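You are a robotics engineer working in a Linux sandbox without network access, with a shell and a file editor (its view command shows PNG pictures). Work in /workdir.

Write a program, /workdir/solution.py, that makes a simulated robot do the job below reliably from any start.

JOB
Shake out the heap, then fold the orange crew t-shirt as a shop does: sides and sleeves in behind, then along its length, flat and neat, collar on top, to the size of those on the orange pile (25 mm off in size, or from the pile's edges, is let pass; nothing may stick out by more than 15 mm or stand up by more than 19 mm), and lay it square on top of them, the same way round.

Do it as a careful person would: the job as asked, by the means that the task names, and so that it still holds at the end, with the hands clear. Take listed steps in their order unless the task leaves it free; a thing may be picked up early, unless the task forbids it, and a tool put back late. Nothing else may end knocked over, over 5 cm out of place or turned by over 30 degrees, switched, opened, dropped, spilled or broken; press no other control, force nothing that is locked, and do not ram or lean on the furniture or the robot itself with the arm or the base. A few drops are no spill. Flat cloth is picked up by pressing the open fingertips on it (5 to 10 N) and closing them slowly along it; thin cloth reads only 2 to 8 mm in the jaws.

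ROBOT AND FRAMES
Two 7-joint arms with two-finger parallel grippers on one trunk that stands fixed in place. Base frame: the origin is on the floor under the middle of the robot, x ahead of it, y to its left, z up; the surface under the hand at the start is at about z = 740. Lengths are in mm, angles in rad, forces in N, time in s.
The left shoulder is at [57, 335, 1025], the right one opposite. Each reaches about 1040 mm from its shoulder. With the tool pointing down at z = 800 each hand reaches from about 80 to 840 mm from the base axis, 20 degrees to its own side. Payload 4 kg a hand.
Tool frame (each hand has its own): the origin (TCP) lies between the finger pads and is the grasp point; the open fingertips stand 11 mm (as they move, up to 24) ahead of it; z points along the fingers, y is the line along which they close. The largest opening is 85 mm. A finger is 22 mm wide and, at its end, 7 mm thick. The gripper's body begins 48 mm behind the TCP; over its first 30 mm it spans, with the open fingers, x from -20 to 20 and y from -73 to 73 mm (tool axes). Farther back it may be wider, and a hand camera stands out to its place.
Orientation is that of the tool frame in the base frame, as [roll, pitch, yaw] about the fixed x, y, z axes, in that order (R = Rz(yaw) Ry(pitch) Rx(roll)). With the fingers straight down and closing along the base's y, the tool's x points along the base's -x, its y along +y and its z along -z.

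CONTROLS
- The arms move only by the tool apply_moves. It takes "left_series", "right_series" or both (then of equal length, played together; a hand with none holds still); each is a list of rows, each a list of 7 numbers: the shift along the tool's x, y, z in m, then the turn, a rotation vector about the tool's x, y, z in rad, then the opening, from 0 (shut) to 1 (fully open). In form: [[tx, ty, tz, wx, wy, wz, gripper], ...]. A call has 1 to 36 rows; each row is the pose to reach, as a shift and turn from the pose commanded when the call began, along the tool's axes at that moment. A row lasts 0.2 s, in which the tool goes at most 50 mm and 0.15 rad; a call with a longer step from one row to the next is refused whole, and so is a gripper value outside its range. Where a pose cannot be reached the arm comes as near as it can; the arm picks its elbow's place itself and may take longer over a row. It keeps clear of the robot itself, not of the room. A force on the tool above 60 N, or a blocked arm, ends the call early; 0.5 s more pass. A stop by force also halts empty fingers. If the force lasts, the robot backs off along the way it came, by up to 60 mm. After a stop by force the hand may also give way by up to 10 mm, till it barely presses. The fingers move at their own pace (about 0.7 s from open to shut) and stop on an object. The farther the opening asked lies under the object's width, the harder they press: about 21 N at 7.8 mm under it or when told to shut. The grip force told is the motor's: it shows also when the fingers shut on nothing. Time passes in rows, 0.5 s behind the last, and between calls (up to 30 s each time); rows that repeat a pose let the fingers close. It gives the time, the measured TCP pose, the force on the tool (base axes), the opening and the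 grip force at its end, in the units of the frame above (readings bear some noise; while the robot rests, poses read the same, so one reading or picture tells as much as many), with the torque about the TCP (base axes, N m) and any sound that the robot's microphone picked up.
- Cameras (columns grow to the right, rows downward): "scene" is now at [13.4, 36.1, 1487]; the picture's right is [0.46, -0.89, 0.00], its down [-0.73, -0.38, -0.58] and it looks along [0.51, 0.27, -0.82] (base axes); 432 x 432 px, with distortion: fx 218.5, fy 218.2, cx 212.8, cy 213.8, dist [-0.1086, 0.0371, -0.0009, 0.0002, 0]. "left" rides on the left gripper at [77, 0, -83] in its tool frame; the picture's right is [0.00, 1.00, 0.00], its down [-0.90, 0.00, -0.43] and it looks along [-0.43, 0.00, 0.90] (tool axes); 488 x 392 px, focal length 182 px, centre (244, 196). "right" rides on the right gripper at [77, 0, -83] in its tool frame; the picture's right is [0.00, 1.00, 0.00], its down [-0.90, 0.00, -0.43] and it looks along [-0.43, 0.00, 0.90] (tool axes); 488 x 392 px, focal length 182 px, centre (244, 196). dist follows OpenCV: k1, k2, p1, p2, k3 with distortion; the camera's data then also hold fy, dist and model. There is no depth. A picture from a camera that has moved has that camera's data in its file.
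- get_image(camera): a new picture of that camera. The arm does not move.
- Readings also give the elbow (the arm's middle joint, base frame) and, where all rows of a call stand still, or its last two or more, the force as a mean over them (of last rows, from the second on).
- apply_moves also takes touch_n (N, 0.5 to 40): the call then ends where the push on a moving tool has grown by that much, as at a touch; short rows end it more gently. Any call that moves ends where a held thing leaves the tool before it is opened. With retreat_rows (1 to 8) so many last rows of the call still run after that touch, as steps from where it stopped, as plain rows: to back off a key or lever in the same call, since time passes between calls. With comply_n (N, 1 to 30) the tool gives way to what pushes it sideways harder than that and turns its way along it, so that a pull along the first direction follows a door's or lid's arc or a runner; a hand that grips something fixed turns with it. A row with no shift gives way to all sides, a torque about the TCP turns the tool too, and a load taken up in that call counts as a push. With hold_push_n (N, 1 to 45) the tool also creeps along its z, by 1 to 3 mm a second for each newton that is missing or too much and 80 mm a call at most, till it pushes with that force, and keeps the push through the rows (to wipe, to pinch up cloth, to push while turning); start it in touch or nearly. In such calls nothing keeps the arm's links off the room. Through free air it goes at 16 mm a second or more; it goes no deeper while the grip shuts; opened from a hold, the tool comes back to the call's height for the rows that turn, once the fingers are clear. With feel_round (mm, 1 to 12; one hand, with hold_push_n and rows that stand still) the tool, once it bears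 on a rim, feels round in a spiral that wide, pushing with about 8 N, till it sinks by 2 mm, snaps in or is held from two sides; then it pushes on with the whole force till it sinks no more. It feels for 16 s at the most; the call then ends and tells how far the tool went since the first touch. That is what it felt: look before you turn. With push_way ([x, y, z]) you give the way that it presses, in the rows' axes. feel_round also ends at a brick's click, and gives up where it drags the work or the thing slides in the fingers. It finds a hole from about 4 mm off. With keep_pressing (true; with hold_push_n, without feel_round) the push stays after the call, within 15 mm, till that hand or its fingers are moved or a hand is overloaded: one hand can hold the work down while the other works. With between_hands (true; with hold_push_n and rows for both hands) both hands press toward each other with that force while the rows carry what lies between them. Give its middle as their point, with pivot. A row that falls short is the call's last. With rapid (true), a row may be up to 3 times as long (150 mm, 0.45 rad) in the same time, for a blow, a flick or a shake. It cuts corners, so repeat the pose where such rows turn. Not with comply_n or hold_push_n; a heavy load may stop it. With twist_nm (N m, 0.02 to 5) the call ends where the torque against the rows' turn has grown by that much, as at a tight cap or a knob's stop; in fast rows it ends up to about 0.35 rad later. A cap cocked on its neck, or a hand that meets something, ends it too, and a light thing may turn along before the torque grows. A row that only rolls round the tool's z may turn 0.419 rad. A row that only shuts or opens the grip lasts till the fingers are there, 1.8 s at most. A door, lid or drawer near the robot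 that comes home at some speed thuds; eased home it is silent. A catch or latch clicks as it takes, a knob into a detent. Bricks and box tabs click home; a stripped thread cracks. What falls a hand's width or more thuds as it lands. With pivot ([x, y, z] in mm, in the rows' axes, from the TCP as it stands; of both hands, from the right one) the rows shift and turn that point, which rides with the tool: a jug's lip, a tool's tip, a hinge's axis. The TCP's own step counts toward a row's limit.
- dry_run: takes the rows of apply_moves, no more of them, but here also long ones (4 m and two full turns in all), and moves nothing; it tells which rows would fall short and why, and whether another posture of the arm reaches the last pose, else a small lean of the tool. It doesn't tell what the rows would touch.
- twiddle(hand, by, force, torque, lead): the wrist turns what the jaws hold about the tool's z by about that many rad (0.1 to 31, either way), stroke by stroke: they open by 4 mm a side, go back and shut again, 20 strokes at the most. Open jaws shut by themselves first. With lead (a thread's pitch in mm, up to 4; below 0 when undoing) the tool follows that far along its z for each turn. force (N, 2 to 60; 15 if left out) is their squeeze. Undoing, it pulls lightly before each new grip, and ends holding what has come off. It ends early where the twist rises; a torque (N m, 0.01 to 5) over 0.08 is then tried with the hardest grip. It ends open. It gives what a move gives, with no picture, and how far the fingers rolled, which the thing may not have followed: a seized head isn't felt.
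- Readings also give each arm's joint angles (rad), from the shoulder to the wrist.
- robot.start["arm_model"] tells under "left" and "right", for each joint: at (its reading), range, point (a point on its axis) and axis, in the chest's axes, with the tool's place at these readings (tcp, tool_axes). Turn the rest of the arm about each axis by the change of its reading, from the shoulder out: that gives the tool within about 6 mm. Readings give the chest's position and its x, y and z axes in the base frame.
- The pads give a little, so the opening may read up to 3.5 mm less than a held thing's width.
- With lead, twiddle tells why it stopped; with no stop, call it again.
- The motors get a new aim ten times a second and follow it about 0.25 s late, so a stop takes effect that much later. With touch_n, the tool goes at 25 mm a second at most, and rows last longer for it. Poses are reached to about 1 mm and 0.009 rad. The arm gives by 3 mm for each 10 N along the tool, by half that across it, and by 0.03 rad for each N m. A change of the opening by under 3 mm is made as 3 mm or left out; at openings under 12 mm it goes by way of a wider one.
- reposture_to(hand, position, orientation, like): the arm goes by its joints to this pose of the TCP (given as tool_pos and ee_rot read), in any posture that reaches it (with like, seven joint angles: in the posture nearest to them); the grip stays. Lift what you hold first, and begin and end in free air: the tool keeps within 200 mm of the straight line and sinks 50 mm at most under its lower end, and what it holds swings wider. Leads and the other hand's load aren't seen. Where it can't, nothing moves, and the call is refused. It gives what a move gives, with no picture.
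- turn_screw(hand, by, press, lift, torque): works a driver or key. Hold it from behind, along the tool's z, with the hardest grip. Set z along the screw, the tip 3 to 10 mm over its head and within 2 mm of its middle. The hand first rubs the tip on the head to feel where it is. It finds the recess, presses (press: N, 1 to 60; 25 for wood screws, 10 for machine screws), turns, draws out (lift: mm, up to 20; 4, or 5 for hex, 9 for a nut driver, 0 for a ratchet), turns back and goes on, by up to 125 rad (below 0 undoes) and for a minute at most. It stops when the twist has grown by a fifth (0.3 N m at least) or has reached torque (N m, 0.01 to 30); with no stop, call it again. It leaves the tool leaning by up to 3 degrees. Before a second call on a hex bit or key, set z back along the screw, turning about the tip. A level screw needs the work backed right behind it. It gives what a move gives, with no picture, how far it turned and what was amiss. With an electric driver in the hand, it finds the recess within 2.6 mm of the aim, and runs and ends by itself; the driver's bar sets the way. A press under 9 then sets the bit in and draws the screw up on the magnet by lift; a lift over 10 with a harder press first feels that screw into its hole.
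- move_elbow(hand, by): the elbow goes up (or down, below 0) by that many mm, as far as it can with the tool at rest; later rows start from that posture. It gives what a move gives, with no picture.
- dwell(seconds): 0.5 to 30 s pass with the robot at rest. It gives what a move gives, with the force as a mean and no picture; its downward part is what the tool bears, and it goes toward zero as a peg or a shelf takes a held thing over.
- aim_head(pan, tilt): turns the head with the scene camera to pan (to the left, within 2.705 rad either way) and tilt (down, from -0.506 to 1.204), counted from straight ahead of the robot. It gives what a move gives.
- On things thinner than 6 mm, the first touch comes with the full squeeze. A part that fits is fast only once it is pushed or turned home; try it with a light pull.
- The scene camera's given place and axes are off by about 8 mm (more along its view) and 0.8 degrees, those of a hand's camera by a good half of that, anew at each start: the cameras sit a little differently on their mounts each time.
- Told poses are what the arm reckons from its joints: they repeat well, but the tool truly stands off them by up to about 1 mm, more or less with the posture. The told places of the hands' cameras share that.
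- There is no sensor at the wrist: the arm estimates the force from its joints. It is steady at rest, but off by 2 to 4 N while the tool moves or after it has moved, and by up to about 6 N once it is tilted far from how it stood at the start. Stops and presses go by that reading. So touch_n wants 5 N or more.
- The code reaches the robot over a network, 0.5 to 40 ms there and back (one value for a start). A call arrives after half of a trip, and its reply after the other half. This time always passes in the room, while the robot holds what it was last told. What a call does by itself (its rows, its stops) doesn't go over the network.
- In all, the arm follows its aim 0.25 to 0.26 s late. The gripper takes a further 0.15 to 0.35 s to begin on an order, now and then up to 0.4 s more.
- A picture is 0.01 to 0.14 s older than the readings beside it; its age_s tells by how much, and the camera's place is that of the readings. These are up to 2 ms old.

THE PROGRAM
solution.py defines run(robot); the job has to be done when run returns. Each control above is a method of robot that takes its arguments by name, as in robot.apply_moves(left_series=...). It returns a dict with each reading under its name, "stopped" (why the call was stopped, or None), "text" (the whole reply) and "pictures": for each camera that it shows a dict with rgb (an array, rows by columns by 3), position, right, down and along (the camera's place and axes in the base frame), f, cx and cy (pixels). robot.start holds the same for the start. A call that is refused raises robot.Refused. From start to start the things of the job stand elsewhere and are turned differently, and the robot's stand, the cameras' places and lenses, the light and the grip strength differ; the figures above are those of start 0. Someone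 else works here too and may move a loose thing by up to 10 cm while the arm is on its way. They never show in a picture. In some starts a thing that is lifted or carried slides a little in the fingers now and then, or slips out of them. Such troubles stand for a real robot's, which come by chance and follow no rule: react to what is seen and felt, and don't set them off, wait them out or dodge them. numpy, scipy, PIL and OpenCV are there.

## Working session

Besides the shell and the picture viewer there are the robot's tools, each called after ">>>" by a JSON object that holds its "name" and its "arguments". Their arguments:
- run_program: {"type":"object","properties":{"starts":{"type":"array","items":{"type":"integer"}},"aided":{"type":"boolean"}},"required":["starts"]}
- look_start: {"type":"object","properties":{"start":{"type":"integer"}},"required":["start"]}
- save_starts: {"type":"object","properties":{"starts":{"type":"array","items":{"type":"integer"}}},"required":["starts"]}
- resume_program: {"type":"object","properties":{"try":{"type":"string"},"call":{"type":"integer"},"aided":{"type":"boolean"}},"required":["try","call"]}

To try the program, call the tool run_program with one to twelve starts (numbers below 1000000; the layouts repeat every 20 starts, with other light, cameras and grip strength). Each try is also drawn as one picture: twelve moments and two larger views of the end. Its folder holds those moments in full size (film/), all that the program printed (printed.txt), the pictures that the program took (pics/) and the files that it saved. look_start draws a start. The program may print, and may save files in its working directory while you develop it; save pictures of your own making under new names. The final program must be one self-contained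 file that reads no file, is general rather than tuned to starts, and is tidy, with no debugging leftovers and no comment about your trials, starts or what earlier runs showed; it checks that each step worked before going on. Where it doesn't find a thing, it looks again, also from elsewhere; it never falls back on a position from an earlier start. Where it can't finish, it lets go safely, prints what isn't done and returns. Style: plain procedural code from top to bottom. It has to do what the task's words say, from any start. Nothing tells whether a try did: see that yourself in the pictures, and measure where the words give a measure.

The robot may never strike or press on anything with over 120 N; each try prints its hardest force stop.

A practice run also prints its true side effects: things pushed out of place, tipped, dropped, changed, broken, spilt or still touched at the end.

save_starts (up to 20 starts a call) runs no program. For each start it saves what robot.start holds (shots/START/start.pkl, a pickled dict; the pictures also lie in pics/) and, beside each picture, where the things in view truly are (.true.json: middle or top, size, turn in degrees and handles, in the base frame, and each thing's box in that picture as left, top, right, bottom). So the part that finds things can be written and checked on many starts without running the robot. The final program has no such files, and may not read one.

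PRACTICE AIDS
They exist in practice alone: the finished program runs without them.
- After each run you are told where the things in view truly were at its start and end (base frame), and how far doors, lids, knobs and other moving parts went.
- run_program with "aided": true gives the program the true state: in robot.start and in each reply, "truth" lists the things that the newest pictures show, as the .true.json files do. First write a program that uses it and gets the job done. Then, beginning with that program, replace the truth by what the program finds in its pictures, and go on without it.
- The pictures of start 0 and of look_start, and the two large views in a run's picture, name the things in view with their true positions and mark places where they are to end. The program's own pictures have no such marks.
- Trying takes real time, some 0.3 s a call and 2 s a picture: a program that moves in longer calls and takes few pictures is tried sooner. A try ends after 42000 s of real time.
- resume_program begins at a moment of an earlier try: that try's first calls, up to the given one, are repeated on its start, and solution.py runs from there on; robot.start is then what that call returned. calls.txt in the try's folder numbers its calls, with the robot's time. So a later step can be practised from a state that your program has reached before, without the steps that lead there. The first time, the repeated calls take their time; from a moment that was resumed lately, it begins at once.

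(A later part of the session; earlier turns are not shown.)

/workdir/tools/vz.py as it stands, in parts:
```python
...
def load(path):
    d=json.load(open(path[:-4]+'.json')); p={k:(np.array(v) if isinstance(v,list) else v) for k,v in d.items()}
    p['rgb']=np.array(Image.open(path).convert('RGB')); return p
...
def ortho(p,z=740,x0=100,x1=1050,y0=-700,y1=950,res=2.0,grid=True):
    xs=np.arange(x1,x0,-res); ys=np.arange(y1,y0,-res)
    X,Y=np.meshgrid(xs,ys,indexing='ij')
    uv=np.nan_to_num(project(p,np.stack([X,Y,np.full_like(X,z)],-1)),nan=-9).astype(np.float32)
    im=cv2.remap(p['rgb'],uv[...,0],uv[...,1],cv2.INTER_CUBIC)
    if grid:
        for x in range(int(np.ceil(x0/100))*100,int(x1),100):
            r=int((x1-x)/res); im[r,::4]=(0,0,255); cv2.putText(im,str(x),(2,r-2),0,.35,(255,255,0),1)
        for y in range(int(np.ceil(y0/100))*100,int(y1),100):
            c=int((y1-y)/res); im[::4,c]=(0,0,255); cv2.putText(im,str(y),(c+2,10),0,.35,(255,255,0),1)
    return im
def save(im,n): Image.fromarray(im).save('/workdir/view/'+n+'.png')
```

```bash
cd /workdir; sed -i 's/r=int((x1-x)\/res);/r=min(int((x1-x)\/res),im.shape[0]-1);/; s/c=int((y1-y)\/res);/c=min(int((y1-y)\/res),im.shape[1]-1);/' tools/vz.py
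python3 - <<'E'
import sys; sys.path.insert(0,'tools')
from vz import *
d=pickle.load(open('shots/5/start.pkl','rb'))['pictures']
save(np.vstack([ortho(d[c]) for c in ['scene','right','left']]),'o')
for s in range(20):
    d=pickle.load(open(f'shots/{s}/start.pkl','rb'))
    seen=[]
    for c in ['scene','right','left']:
        t=json.load(open(f'/workdir/shots/{s}/pics/000_{c}.true.json'))
        for th in t['things']:
            th.pop('box',0)
            if th not in seen: seen.append(th)
    p=d['pictures']
    print(s,[ (t['centre'],t.get('yaw')) for t in seen if 'folded' in t['name']][:1], [t['name'] for t in seen if 'shirt' not in t['name']], p['scene']['position'],p['scene']['f'],p['right']['f'],p['left']['f'],p['scene']['rgb'].shape,p['left']['rgb'].shape,'dist' in p['left'])
E
```

```text
0 [([588.0, -189.0, 769.0], -91.0)] [] [  13.4   36.1 1487. ] 218.5 181.7 181.7 (432, 432, 3) (392, 488, 3) False
1 [] [] [   7.8   45.5 1487.1] 210.2 181.7 181.7 (432, 432, 3) (392, 488, 3) False
2 [] [] [  16.1   35.2 1489.4] 229.2 181.7 181.7 (432, 432, 3) (392, 488, 3) False
3 [] [] [  12.7   46.4 1492.8] 182.5 181.7 181.7 (432, 432, 3) (392, 488, 3) False
4 [([578.0, -208.0, 769.0], -86.0)] [] [  11.8   30.7 1482.8] 225.5 181.7 181.7 (432, 432, 3) (392, 488, 3) False
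5 [([616.0, -203.0, 769.0], -93.0)] [] [  19.1   18.  1485.9] 197.5 181.7 181.7 (432, 432, 3) (392, 488, 3) False
6 [([514.0, -189.0, 769.0], -105.0)] [] [  19.    29.1 1489.6] 216.1 181.7 181.7 (432, 432, 3) (392, 488, 3) False
7 [] [] [  18.5   45.  1498.9] 195.1 181.7 181.7 (432, 432, 3) (392, 488, 3) False
8 [] [] [  17.3   26.5 1486.6] 247.0 181.7 181.7 (432, 432, 3) (392, 488, 3) False
9 [] [] [   9.2   25.5 1478.5] 247.5 181.7 181.7 (432, 432, 3) (392, 488, 3) False
10 [([545.0, -185.0, 769.0], -103.0)] [] [   5.8   53.6 1491.4] 178.1 181.7 181.7 (432, 432, 3) (392, 488, 3) False
11 [] [] [  24.9   36.  1501.1] 193.2 181.7 181.7 (432, 432, 3) (392, 488, 3) False
12 [] [] [  14.2   29.6 1484.8] 189.4 181.7 181.7 (432, 432, 3) (392, 488, 3) False
13 [] [] [  15.5   31.6 1486.9] 202.0 181.7 181.7 (432, 432, 3) (392, 488, 3) False
14 [([570.0, -188.0, 769.0], -100.0)] [] [  16.3   31.4 1487.7] 189.1 181.7 181.7 (432, 432, 3) (392, 488, 3) False
15 [([530.0, -201.0, 769.0], -91.0)] [] [  15.3   31.6 1486.7] 184.6 181.7 181.7 (432, 432, 3) (392, 488, 3) False
16 [([555.0, -248.0, 769.0], -102.0)] [] [  12.8   29.3 1483.1] 207.2 181.7 181.7 (432, 432, 3) (392, 488, 3) False
17 [([576.0, -252.0, 769.0], -78.0)] [] [   9.    38.  1483.7] 207.2 181.7 181.7 (432, 432, 3) (392, 488, 3) False
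18 [([549.0, -217.0, 769.0], -83.0)] [] [  12.9   36.5 1486.8] 231.2 181.7 181.7 (432, 432, 3) (392, 488, 3) False
19 [] [] [  22.    23.4 1490.7] 200.7 181.7 181.7 (432, 432, 3) (392, 488, 3) False
```

View /workdir/view/o.png

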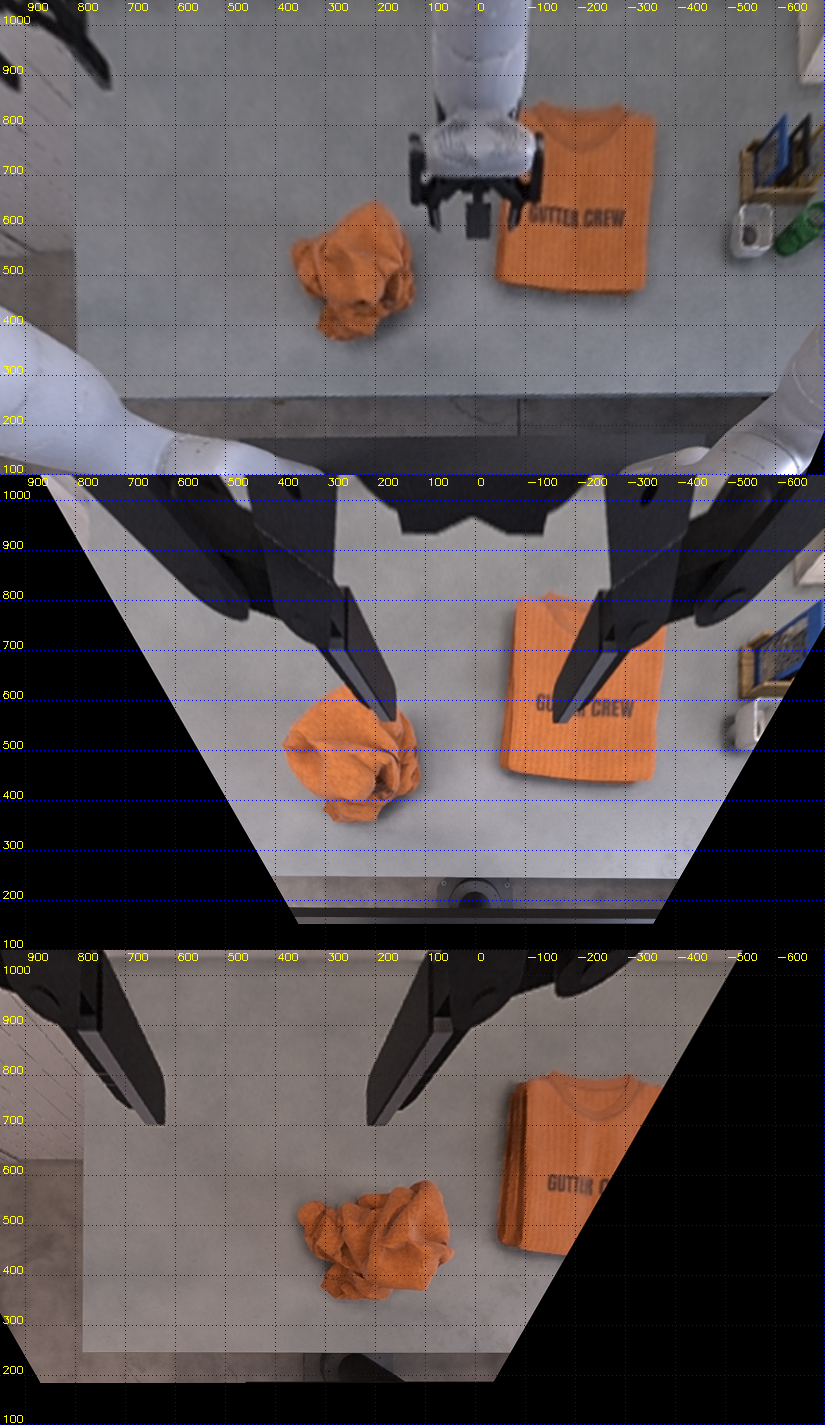

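```bash
cd /workdir; mkdir -p src; cat > src/base.py <<'E'
import numpy as np
import cv2
from scipy.spatial.transform import Rotation as Rot

HANDS = ("left", "right")
S = {}


def V(*a):
    return np.array(a, float)


def unit(v):
    v = np.asarray(v, float)
    return v / max(np.linalg.norm(v), 1e-9)


def rotv(axis, a):
    return Rot.from_rotvec(unit(axis) * a).as_matrix()


def down(yaw, lean=0.0, side=0.0):
    """fingers down, tool x at yaw; lean swings the fingers toward tool x, side toward tool y"""
    R = rotv([0, 0, 1], yaw) @ np.diag([1.0, -1.0, -1.0])
    return R @ rotv([0, 1, 0], lean) @ rotv([1, 0, 0], -side)


def axes(z, x):
    z = unit(z)
    x = unit(np.asarray(x, float) - z * np.dot(x, z))
    return np.stack([x, np.cross(z, x), z], 1)


def measured(h):
    r = S["last"]
    return np.array(r[h + "_tool_pos"], float), Rot.from_euler("xyz", r[h + "_ee_rot"]).as_matrix()


def note(r, sync=()):
    S["last"] = r
    for h in HANDS:
        p, R = measured(h)
        c = S[h]
        if h in sync or np.linalg.norm(p - c["p"]) > 8 or Rot.from_matrix(c["R"].T @ R).magnitude() > 0.05:
            c["p"], c["R"] = p, R
    return r


def init(robot):
    S["robot"] = robot
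    S["last"] = robot.start
    for h in HANDS:
        p, R = measured(h)
        w = robot.start[h + "_gripper_width"]
        S[h] = {"p": p, "R": R, "g": 0.0 if w < 15 and robot.start[h + "_grasp_force"] > 5 else min(1.0, w / 85.0)}


def rows_of(h, poses):
    c = S[h]
    return [[*map(float, c["R"].T @ (p - c["p"]) / 1000), *map(float, Rot.from_matrix(c["R"].T @ R).as_rotvec()), float(g)]
            for p, R, g in poses]


def play(series, **kw):
    n = len(next(iter(series.values())))
    for i in range(0, n, 36):
        args = {h + "_series": rows_of(h, s[i:i + 36]) for h, s in series.items()}
        r = S["robot"].apply_moves(**args, **kw)
        for h, s in series.items():
            S[h]["p"], S[h]["R"], S[h]["g"] = s[i:i + 36][-1]
        note(r, sync=series if (r["stopped"] or "hold_push_n" in kw) else ())
        if r["stopped"]:
            print("stopped:", r["stopped"])
            break
    return r


def W(p=None, R=None, g=None):
    return (p, R, g)


def path(legs, step=45.0, turn=0.14):
    """legs: list of {hand: (p, R, g)}; both hands run each leg together"""
    hands = sorted({h for leg in legs for h in leg if h in HANDS})
    cur = {h: (S[h]["p"], S[h]["R"], S[h]["g"]) for h in hands}
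    out = {h: [] for h in hands}
    for leg in legs:
        to, n = {}, leg.get("n", 1)
        for h in hands:
            p, R, g = (cur[h][i] if v is None else v for i, v in enumerate(leg.get(h, (None,) * 3)))
            p = np.asarray(p, float)
            w = Rot.from_matrix(cur[h][1].T @ R).as_rotvec()
            to[h] = (p, R, g, w)
            n = max(n, int(np.ceil(np.linalg.norm(p - cur[h][0]) / leg.get("step", step))), int(np.ceil(np.linalg.norm(w) / turn)))
        for h in hands:
            p, R, g, w = to[h]
            p0, R0, g0 = cur[h]
            for k in range(1, n + 1):
                t = k / n
                out[h].append((p0 + t * (p - p0), R0 @ Rot.from_rotvec(w * t).as_matrix(), g0 + t * (g - g0)))
            cur[h] = (p, R, g)
    return out


def go(*legs, step=45.0, turn=0.14, **kw):
    return play(path(legs, step, turn), **kw)


def snap(cam):
    r = S["robot"].get_image(camera=cam)
    S["truth"] = r.get("truth")
    return r["pictures"][cam]


def show(tag=""):
    r = S["last"]
    print(tag, "t=%.1f" % r["clock"], *["| %s %s F%s w%.1f q%s" % (h[0], r[h + "_tool_pos"], r[h + "_wrist_force"], r[h + "_gripper_width"], np.round(r[h + "_joint angles"], 2).tolist()) for h in HANDS])


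def truth():
    t = S.get("truth") or []
    t = t["things"] if isinstance(t, dict) else t
    for th in t:
        if "own_corners" in th:
            print("   truth", {k: th[k] for k in th if k not in ("name", "box", "corners")})
E
cat > src/exp.py <<'E'

def run(robot):
    import time, os
    init(robot)
    print(os.getcwd(), robot.start.keys())
    t0 = time.time()
    go({"left": W([450, 330, 1050], down(np.pi / 2)), "right": W([400, -200, 1100], down(np.pi / 2))})
    print(S["last"]["text"], S["last"].keys(), S["last"]["pictures"].keys())
    go({"left": W([450, 260, 950], down(0)), "right": W([400, -300, 1100], down(0))})
    show(); print(time.time() - t0)
    go({"left": W([450, 260, 800])})
    go({"left": W(g=0), "n": 5})
    show("grip"); print(time.time() - t0)
    go({"left": W([450, 260, 1200])})
    show("up"); print(time.time() - t0)
    snap("scene"); truth()
    go({"left": W([550, 200, 1650], down(-0.3, 1.3))})
    show("high"); print(time.time() - t0)
    note(robot.aim_head(pan=0.35, tilt=0.45))
    snap("scene"); truth()
    go({"right": W([450, -300, 1200], down(1.3, 1.3))})
    show("high"); print(time.time() - t0)
    snap("right"); truth()
    snap("left"); truth()
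    print(time.time() - t0)
E
cat src/base.py src/exp.py > solution.py
```

```text
(no output)
```

>>> {"name": "run_program", "arguments": {"starts": [0], "aided": true}}

```text
start 0: the program ran to its end; ended at 22 s after 12 calls; force stops 0; side effects: shirt is still touched; picture: runs/003_start0/film.png
truly, at the start (base frame, mm): orange crew t-shirt middle [447.0, 253.0, 784.0], its own corners (two of the hem, then the upper outer ends) [[353.0, 245.0, 743.0], [457.0, 271.0, 742.0], [366.0, 128.0, 752.0], [378.0, 312.0, 741.0]], the middle of its top edge [556.0, 221.0, 744.0], 12% lying open; folded crew t-shirt middle [588.0, -189.0, 769.0], turned -91.0 degrees; folded crew t-shirt middle [605.0, -187.0, 749.0], turned -94.0 degrees
truly, at the end (base frame, mm): orange crew t-shirt middle [593.0, 205.0, 1508.0], its own corners (two of the hem, then the upper outer ends) [[540.0, 186.0, 1384.0], [610.0, 172.0, 1555.0], [620.0, 141.0, 1391.0], [569.0, 239.0, 1268.0]], the middle of its top edge [622.0, 189.0, 1356.0], 7% lying open
ft_wrist_force', 'left_wrist_torque', 'left_gripper_width', 'left_grasp_force', 'left_joint angles', 'left_elbow', 'right_tool_pos', 'right_ee_rot', 'right_wrist_force', 'right_wrist_torque', 'right_gripper_width', 'right_grasp_force', 'right_joint angles', 'right_elbow', "left joints allow a turn about the tool's z of", "right joints allow a turn about the tool's z of", 'chest position', 'chest axes', 'head pan, tilt', 'truth', 'pictures']) dict_keys([])
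 t=5.9 | l [449.3, 258.9, 949.7] F[-0.9, -1.1, -0.8] w85.1 q[-0.24, 0.37, -0.57, 1.8, 0.23, 1.04, -0.4] | r [399.2, -300.1, 1099.8] F[-1.3, -0.2, -0.4] w85.1 q[0.59, 0.06, 0.55, 1.63, -0.03, 1.46, -0.04]
13.97974181175232
grip t=11.6 | l [449.7, 259.6, 800.9] F[-1.7, -1.4, 1.6] w13.2 q[-0.12, 0.63, -0.42, 2.0, 0.44, 0.6, -0.59] | r [399.3, -299.9, 1099.6] F[0.0, 0.0, -0.6] w85.1 q[0.59, 0.06, 0.55, 1.63, -0.03, 1.46, -0.04]
269.7339913845062
up t=13.9 | l [449.4, 260.9, 1200.6] F[-0.3, 0.7, -3.2] w12.5 q[-0.23, 0.26, -0.59, 1.1, 0.15, 1.82, -0.3] | r [399.4, -299.8, 1099.6] F[0.9, -0.2, -0.5] w85.1 q[0.59, 0.06, 0.55, 1.63, -0.03, 1.46, -0.04]
355.89892292022705
   truth {'centre': [437.0, 274.0, 1055.0], 'top_z': 1231.0, 'own_corners': [[329.0, 231.0, 1010.0], [449.0, 263.0, 1072.0], [433.0, 244.0, 896.0], [356.0, 300.0, 854.0]], 'lies_open': 0.09, 'neck': [466.0, 324.0, 870.0]}
high t=16.9 | l [548.9, 200.1, 1648.6] F[-4.5, -0.3, -4.2] w12.5 q[0.18, 0.28, -0.52, 0.03, 0.4, 1.53, 0.02] | r [399.3, -300.0, 1099.6] F[-0.1, -0.5, -0.5] w85.1 q[0.59, 0.06, 0.55, 1.63, -0.03, 1.46, -0.04]
463.44471192359924
   truth {'centre': [593.0, 206.0, 1509.0], 'top_z': 1714.0, 'own_corners': [[539.0, 185.0, 1384.0], [611.0, 173.0, 1554.0], [623.0, 141.0, 1391.0], [573.0, 241.0, 1267.0]], 'lies_open': 0.07, 'neck': [622.0, 189.0, 1355.0]}
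high t=21.5 | l [549.0, 200.0, 1648.1] F[-2.8, -1.3, -4.3] w12.5 q[0.16, 0.27, -0.52, 0.06, 0.39, 1.51, 0.02] | r [449.6, -299.7, 1199.8] F[0.5, -0.9, 0.1] w85.1 q[1.54, -0.74, 1.63, 1.78, -0.59, 1.21, 1.68]
615.9148149490356
   truth {'centre': [593.0, 206.0, 1508.0], 'top_z': 1713.0, 'own_corners': [[538.0, 185.0, 1383.0], [611.0, 172.0, 1554.0], [620.0, 141.0, 1391.0], [569.0, 239.0, 1266.0]], 'lies_open': 0.07, 'neck': [621.0, 189.0, 1354.0]}
   truth {'centre': [593.0, 205.0, 1508.0], 'top_z': 1713.0, 'own_corners': [[540.0, 186.0, 1384.0], [610.0, 172.0, 1554.0], [621.0, 141.0, 1391.0], [569.0, 239.0, 1267.0]], 'lies_open': 0.07, 'neck': [622.0, 189.0, 1355.0]}
621.1495158672333
```

View /workdir/runs/003_start0/film.png

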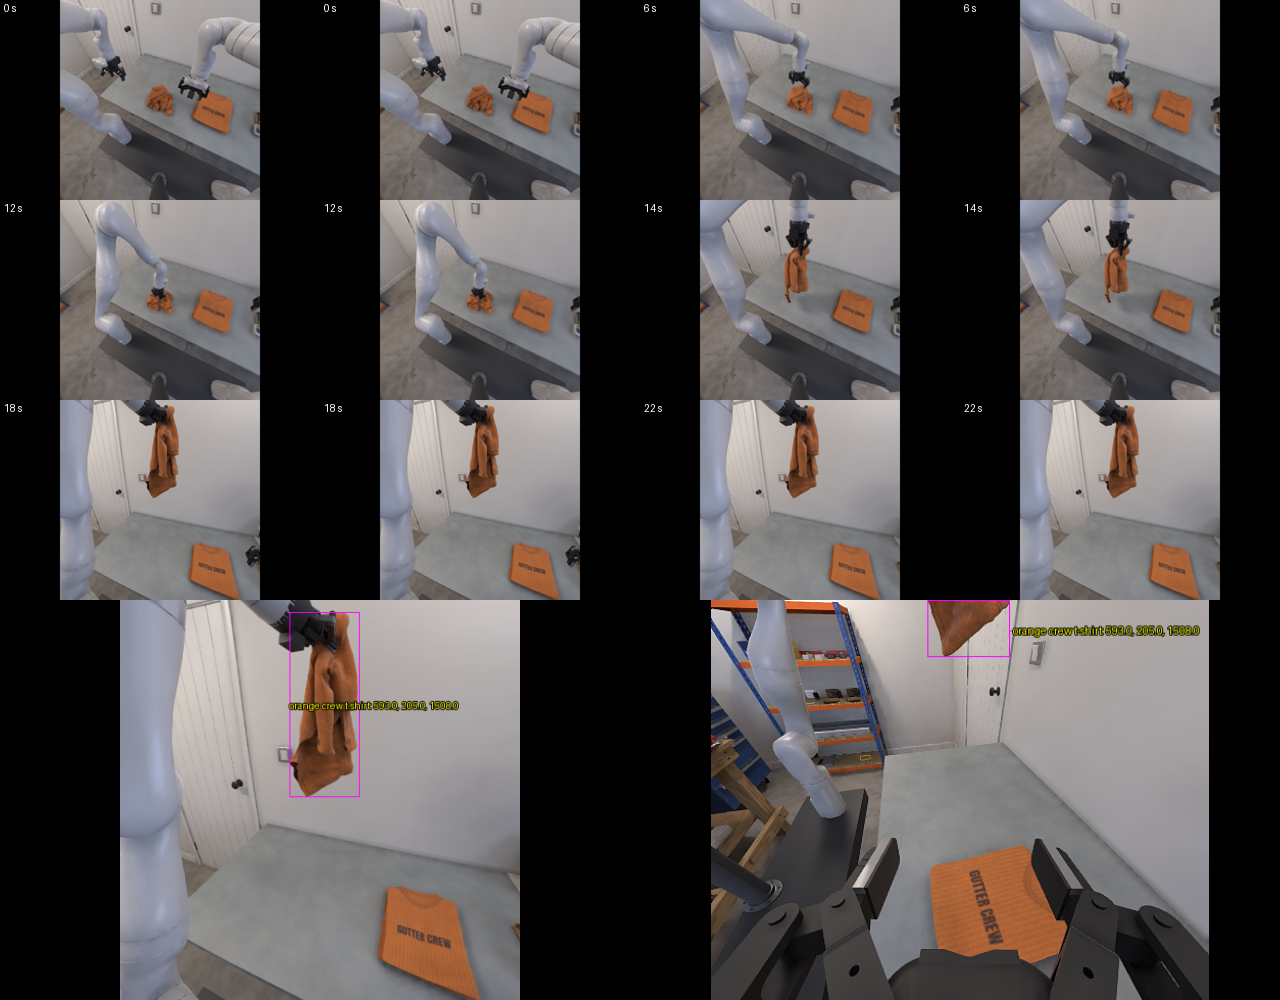

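>>> {"name": "run_program", "arguments": {"starts": [1,2,3,5,6,7,9,10,12,13,16,17], "aided": true}}

```text
start 1: the program ran to its end; ended at 9 s after 6 calls; force stops 0; side effects: shirt is still touched; picture: runs/004_start1/film.png
truly, at the start (base frame, mm): orange crew t-shirt middle [446.0, 253.0, 784.0], its own corners (two of the hem, then the upper outer ends) [[353.0, 245.0, 743.0], [457.0, 271.0, 742.0], [366.0, 128.0, 752.0], [378.0, 312.0, 741.0]], the middle of its top edge [556.0, 221.0, 744.0], 12% lying open
truly, at the end (base frame, mm): orange crew t-shirt middle [447.0, 253.0, 781.0], its own corners (two of the hem, then the upper outer ends) [[353.0, 245.0, 743.0], [457.0, 271.0, 742.0], [367.0, 127.0, 752.0], [378.0, 312.0, 741.0]], the middle of its top edge [556.0, 221.0, 744.0], 12% lying open; folded crew t-shirt middle [668.0, -250.0, 769.0], turned -77.0 degrees; folded crew t-shirt middle [681.0, -238.0, 749.0], turned -80.0 degrees; downspout adapter middle [540.0, -535.0, 761.0], turned -90.0 degrees; fine screen middle [665.0, -558.0, 784.0], turned -90.0 degrees

start 2: the program ran to its end; ended at 9 s after 6 calls; force stops 0; side effects: shirt is still touched; picture: runs/004_start2/film.png
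truly, at the start (base frame, mm): orange crew t-shirt middle [447.0, 253.0, 784.0], its own corners (two of the hem, then the upper outer ends) [[353.0, 245.0, 743.0], [457.0, 271.0, 742.0], [366.0, 128.0, 752.0], [378.0, 312.0, 741.0]], the middle of its top edge [556.0, 221.0, 744.0], 12% lying open
truly, at the end (base frame, mm): orange crew t-shirt middle [447.0, 253.0, 781.0], its own corners (two of the hem, then the upper outer ends) [[353.0, 245.0, 743.0], [457.0, 271.0, 742.0], [367.0, 127.0, 752.0], [378.0, 312.0, 741.0]], the middle of its top edge [556.0, 221.0, 744.0], 12% lying open; folded crew t-shirt middle [656.0, -302.0, 769.0], turned -75.0 degrees; folded crew t-shirt middle [667.0, -292.0, 749.0], turned -77.0 degrees; downspout adapter middle [540.0, -535.0, 761.0], turned -90.0 degrees; fine screen middle [665.0, -558.0, 784.0], turned -90.0 degrees

start 3: the program ran to its end; ended at 9 s after 6 calls; force stops 0; side effects: shirt is still touched; picture: runs/004_start3/film.png
truly, at the start (base frame, mm): orange crew t-shirt middle [447.0, 253.0, 784.0], its own corners (two of the hem, then the upper outer ends) [[353.0, 245.0, 743.0], [457.0, 271.0, 742.0], [366.0, 128.0, 752.0], [378.0, 312.0, 741.0]], the middle of its top edge [556.0, 221.0, 744.0], 12% lying open
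truly, at the end (base frame, mm): orange crew t-shirt middle [446.0, 253.0, 781.0], its own corners (two of the hem, then the upper outer ends) [[353.0, 245.0, 743.0], [457.0, 271.0, 742.0], [366.0, 127.0, 752.0], [378.0, 312.0, 741.0]], the middle of its top edge [556.0, 221.0, 744.0], 12% lying open; folded crew t-shirt middle [614.0, -313.0, 769.0], turned -90.0 degrees; folded crew t-shirt middle [631.0, -310.0, 749.0], turned -92.0 degrees; downspout adapter middle [540.0, -535.0, 761.0], turned -90.0 degrees; fine screen middle [665.0, -558.0, 784.0], turned -90.0 degrees

start 5: the program ran to its end; ended at 9 s after 6 calls; force stops 0; side effects: shirt is still touched; picture: runs/004_start5/film.png
truly, at the start (base frame, mm): orange crew t-shirt middle [463.0, 208.0, 784.0], its own corners (two of the hem, then the upper outer ends) [[557.0, 215.0, 743.0], [453.0, 189.0, 742.0], [544.0, 333.0, 752.0], [532.0, 148.0, 741.0]], the middle of its top edge [354.0, 239.0, 744.0], 12% lying open; folded crew t-shirt middle [616.0, -203.0, 769.0], turned -93.0 degrees; folded crew t-shirt middle [633.0, -205.0, 749.0], turned -96.0 degrees
truly, at the end (base frame, mm): orange crew t-shirt middle [463.0, 207.0, 781.0], its own corners (two of the hem, then the upper outer ends) [[557.0, 215.0, 743.0], [453.0, 189.0, 742.0], [543.0, 333.0, 752.0], [532.0, 148.0, 741.0]], the middle of its top edge [354.0, 239.0, 744.0], 12% lying open; folded crew t-shirt middle [616.0, -203.0, 769.0], turned -93.0 degrees; folded crew t-shirt middle [633.0, -205.0, 749.0], turned -96.0 degrees; downspout adapter middle [540.0, -535.0, 761.0], turned -90.0 degrees; fine screen middle [665.0, -558.0, 784.0], turned -90.0 degrees

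start 6: the program ran to its end; ended at 9 s after 6 calls; force stops 0; side effects: shirt is still touched; picture: runs/004_start6/film.png
truly, at the start (base frame, mm): orange crew t-shirt middle [463.0, 207.0, 784.0], its own corners (two of the hem, then the upper outer ends) [[557.0, 215.0, 743.0], [453.0, 189.0, 742.0], [544.0, 333.0, 752.0], [532.0, 148.0, 741.0]], the middle of its top edge [354.0, 239.0, 744.0], 12% lying open; folded crew t-shirt middle [514.0, -189.0, 769.0], turned -105.0 degrees; folded crew t-shirt middle [529.0, -183.0, 749.0], turned -107.0 degrees
truly, at the end (base frame, mm): orange crew t-shirt middle [463.0, 207.0, 781.0], its own corners (two of the hem, then the upper outer ends) [[557.0, 215.0, 743.0], [453.0, 189.0, 742.0], [544.0, 333.0, 752.0], [532.0, 148.0, 741.0]], the middle of its top edge [354.0, 239.0, 744.0], 12% lying open; folded crew t-shirt middle [514.0, -189.0, 769.0], turned -105.0 degrees; folded crew t-shirt middle [529.0, -183.0, 749.0], turned -107.0 degrees; downspout adapter middle [540.0, -535.0, 761.0], turned -90.0 degrees; fine screen middle [665.0, -558.0, 784.0], turned -90.0 degrees

start 7: the program ran to its end; ended at 9 s after 6 calls; force stops 0; side effects: shirt is still touched; picture: runs/004_start7/film.png
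truly, at the start (base frame, mm): orange crew t-shirt middle [463.0, 207.0, 784.0], its own corners (two of the hem, then the upper outer ends) [[557.0, 215.0, 743.0], [453.0, 189.0, 742.0], [544.0, 333.0, 752.0], [532.0, 148.0, 741.0]], the middle of its top edge [354.0, 239.0, 744.0], 12% lying open
truly, at the end (base frame, mm): orange crew t-shirt middle [463.0, 207.0, 781.0], its own corners (two of the hem, then the upper outer ends) [[557.0, 215.0, 743.0], [453.0, 189.0, 742.0], [543.0, 333.0, 752.0], [532.0, 148.0, 741.0]], the middle of its top edge [354.0, 239.0, 744.0], 12% lying open; folded crew t-shirt middle [574.0, -299.0, 769.0], turned -86.0 degrees; folded crew t-shirt middle [589.0, -291.0, 749.0], turned -89.0 degrees; downspout adapter middle [540.0, -535.0, 761.0], turned -90.0 degrees; fine screen middle [665.0, -558.0, 784.0], turned -90.0 degrees

start 9: the program ran to its end; ended at 9 s after 6 calls; force stops 0; side effects: shirt is still touched; picture: runs/004_start9/film.png
truly, at the start (base frame, mm): orange crew t-shirt middle [463.0, 207.0, 784.0], its own corners (two of the hem, then the upper outer ends) [[557.0, 215.0, 743.0], [453.0, 189.0, 742.0], [544.0, 333.0, 752.0], [532.0, 148.0, 741.0]], the middle of its top edge [354.0, 239.0, 744.0], 12% lying open
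truly, at the end (base frame, mm): orange crew t-shirt middle [463.0, 207.0, 781.0], its own corners (two of the hem, then the upper outer ends) [[557.0, 215.0, 743.0], [453.0, 189.0, 742.0], [543.0, 333.0, 752.0], [532.0, 148.0, 741.0]], the middle of its top edge [354.0, 239.0, 744.0], 12% lying open; folded crew t-shirt middle [619.0, -314.0, 769.0], turned -88.0 degrees; folded crew t-shirt middle [635.0, -308.0, 749.0], turned -90.0 degrees; downspout adapter middle [540.0, -535.0, 761.0], turned -90.0 degrees; fine screen middle [665.0, -558.0, 784.0], turned -90.0 degrees

start 10: the program ran to its end; ended at 9 s after 6 calls; force stops 0; side effects: shirt is still touched; picture: runs/004_start10/film.png
truly, at the start (base frame, mm): orange crew t-shirt middle [463.0, 208.0, 784.0], its own corners (two of the hem, then the upper outer ends) [[557.0, 215.0, 743.0], [453.0, 189.0, 742.0], [544.0, 333.0, 752.0], [532.0, 148.0, 741.0]], the middle of its top edge [354.0, 239.0, 744.0], 12% lying open; folded crew t-shirt middle [545.0, -185.0, 769.0], turned -103.0 degrees; folded crew t-shirt middle [560.0, -180.0, 749.0], turned -106.0 degrees
truly, at the end (base frame, mm): orange crew t-shirt middle [463.0, 208.0, 781.0], its own corners (two of the hem, then the upper outer ends) [[557.0, 215.0, 743.0], [453.0, 189.0, 742.0], [543.0, 333.0, 752.0], [532.0, 148.0, 741.0]], the middle of its top edge [354.0, 239.0, 744.0], 12% lying open; folded crew t-shirt middle [545.0, -185.0, 769.0], turned -103.0 degrees; folded crew t-shirt middle [560.0, -180.0, 749.0], turned -106.0 degrees; downspout adapter middle [540.0, -535.0, 761.0], turned -90.0 degrees; fine screen middle [665.0, -558.0, 784.0], turned -90.0 degrees

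start 12: the program ran to its end; ended at 9 s after 6 calls; force stops 0; side effects: shirt is still touched; picture: runs/004_start12/film.png
truly, at the start (base frame, mm): orange crew t-shirt middle [463.0, 207.0, 784.0], its own corners (two of the hem, then the upper outer ends) [[557.0, 215.0, 743.0], [453.0, 189.0, 742.0], [544.0, 333.0, 752.0], [532.0, 148.0, 741.0]], the middle of its top edge [354.0, 239.0, 744.0], 12% lying open
truly, at the end (base frame, mm): orange crew t-shirt middle [463.0, 207.0, 781.0], its own corners (two of the hem, then the upper outer ends) [[557.0, 215.0, 743.0], [453.0, 189.0, 742.0], [543.0, 333.0, 752.0], [532.0, 148.0, 741.0]], the middle of its top edge [354.0, 239.0, 744.0], 12% lying open; folded crew t-shirt middle [746.0, -200.0, 769.0], turned -100.0 degrees; folded crew t-shirt middle [762.0, -199.0, 749.0], turned -102.0 degrees; downspout adapter middle [540.0, -535.0, 761.0], turned -90.0 degrees; fine screen middle [665.0, -558.0, 784.0], turned -90.0 degrees

start 13: the program ran to its end; ended at 9 s after 6 calls; force stops 0; side effects: shirt is still touched; picture: runs/004_start13/film.png
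truly, at the start (base frame, mm): orange crew t-shirt middle [463.0, 207.0, 784.0], its own corners (two of the hem, then the upper outer ends) [[557.0, 215.0, 743.0], [453.0, 189.0, 742.0], [544.0, 333.0, 752.0], [532.0, 148.0, 741.0]], the middle of its top edge [354.0, 239.0, 744.0], 12% lying open
truly, at the end (base frame, mm): orange crew t-shirt middle [463.0, 207.0, 781.0], its own corners (two of the hem, then the upper outer ends) [[557.0, 215.0, 743.0], [453.0, 189.0, 742.0], [543.0, 333.0, 752.0], [532.0, 148.0, 741.0]], the middle of its top edge [354.0, 239.0, 744.0], 12% lying open; folded crew t-shirt middle [677.0, -324.0, 769.0], turned -83.0 degrees; folded crew t-shirt middle [692.0, -311.0, 749.0], turned -86.0 degrees; downspout adapter middle [540.0, -535.0, 761.0], turned -90.0 degrees; fine screen middle [665.0, -558.0, 784.0], turned -90.0 degrees

start 16: the program ran to its end; ended at 9 s after 6 calls; force stops 0; side effects: shirt is still touched; picture: runs/004_start16/film.png
truly, at the start (base frame, mm): orange crew t-shirt middle [446.0, 253.0, 784.0], its own corners (two of the hem, then the upper outer ends) [[353.0, 245.0, 743.0], [457.0, 271.0, 742.0], [366.0, 128.0, 752.0], [378.0, 312.0, 741.0]], the middle of its top edge [556.0, 221.0, 744.0], 12% lying open; folded crew t-shirt middle [555.0, -248.0, 769.0], turned -102.0 degrees; folded crew t-shirt middle [570.0, -244.0, 749.0], turned -105.0 degrees
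truly, at the end (base frame, mm): orange crew t-shirt middle [447.0, 253.0, 781.0], its own corners (two of the hem, then the upper outer ends) [[353.0, 245.0, 743.0], [457.0, 271.0, 742.0], [367.0, 127.0, 752.0], [378.0, 312.0, 741.0]], the middle of its top edge [556.0, 221.0, 744.0], 12% lying open; folded crew t-shirt middle [555.0, -248.0, 769.0], turned -102.0 degrees; folded crew t-shirt middle [570.0, -244.0, 749.0], turned -105.0 degrees; downspout adapter middle [540.0, -535.0, 761.0], turned -90.0 degrees; fine screen middle [665.0, -558.0, 784.0], turned -90.0 degrees

start 17: the program ran to its end; ended at 10 s after 6 calls; force stops 0; side effects: shirt is still touched; picture: runs/004_start17/film.png
truly, at the start (base frame, mm): orange crew t-shirt middle [447.0, 253.0, 784.0], its own corners (two of the hem, then the upper outer ends) [[353.0, 245.0, 743.0], [457.0, 271.0, 742.0], [366.0, 128.0, 752.0], [378.0, 312.0, 741.0]], the middle of its top edge [556.0, 221.0, 744.0], 12% lying open; folded crew t-shirt middle [576.0, -252.0, 769.0], turned -78.0 degrees
truly, at the end (base frame, mm): orange crew t-shirt middle [446.0, 253.0, 781.0], its own corners (two of the hem, then the upper outer ends) [[353.0, 245.0, 743.0], [457.0, 271.0, 742.0], [367.0, 127.0, 752.0], [378.0, 312.0, 741.0]], the middle of its top edge [556.0, 221.0, 744.0], 12% lying open; folded crew t-shirt middle [576.0, -252.0, 769.0], turned -78.0 degrees; folded crew t-shirt middle [589.0, -239.0, 749.0], turned -81.0 degrees; downspout adapter middle [540.0, -535.0, 761.0], turned -90.0 degrees; fine screen middle [665.0, -558.0, 784.0], turned -90.0 degrees
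```

```bash
cd /workdir; for d in runs/*/times.txt; do echo $d $(awk '{printf "%s %d %s | ", $1, $2%10000, $3}' $d); done
```

```text
runs/004_start1/times.txt begin 404 0.0 | pics 419 15.2 | above 426 22.5 | poke 468 64.4 |
runs/004_start10/times.txt begin 400 0.0 | pics 416 15.6 | above 422 22.1 | poke 472 71.4 |
runs/004_start12/times.txt begin 399 0.0 | pics 414 14.9 | above 420 21.1 | poke 477 78.2 |
runs/004_start13/times.txt begin 341 0.0 | pics 356 15.2 | above 362 21.6 | poke 426 84.7 |
runs/004_start16/times.txt begin 343 0.0 | pics 358 15.0 | above 364 21.1 | poke 436 93.3 |
runs/004_start17/times.txt begin 402 0.0 | pics 418 15.6 | above 427 25.0 | poke 526 123.6 |
runs/004_start2/times.txt begin 341 0.0 | pics 355 13.7 | above 363 21.8 | poke 422 81.7 |
runs/004_start3/times.txt begin 404 0.0 | pics 420 15.2 | above 426 21.8 | poke 468 63.7 |
runs/004_start5/times.txt begin 402 0.0 | pics 419 16.9 | above 426 23.4 | poke 476 73.5 |
runs/004_start6/times.txt begin 343 0.0 | pics 360 17.8 | above 367 24.0 | poke 429 86.4 |
runs/004_start7/times.txt begin 343 0.0 | pics 358 15.8 | above 365 22.4 | poke 432 89.0 |
runs/004_start9/times.txt begin 342 0.0 | pics 358 15.3 | above 364 21.8 | poke 432 89.4 |
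```

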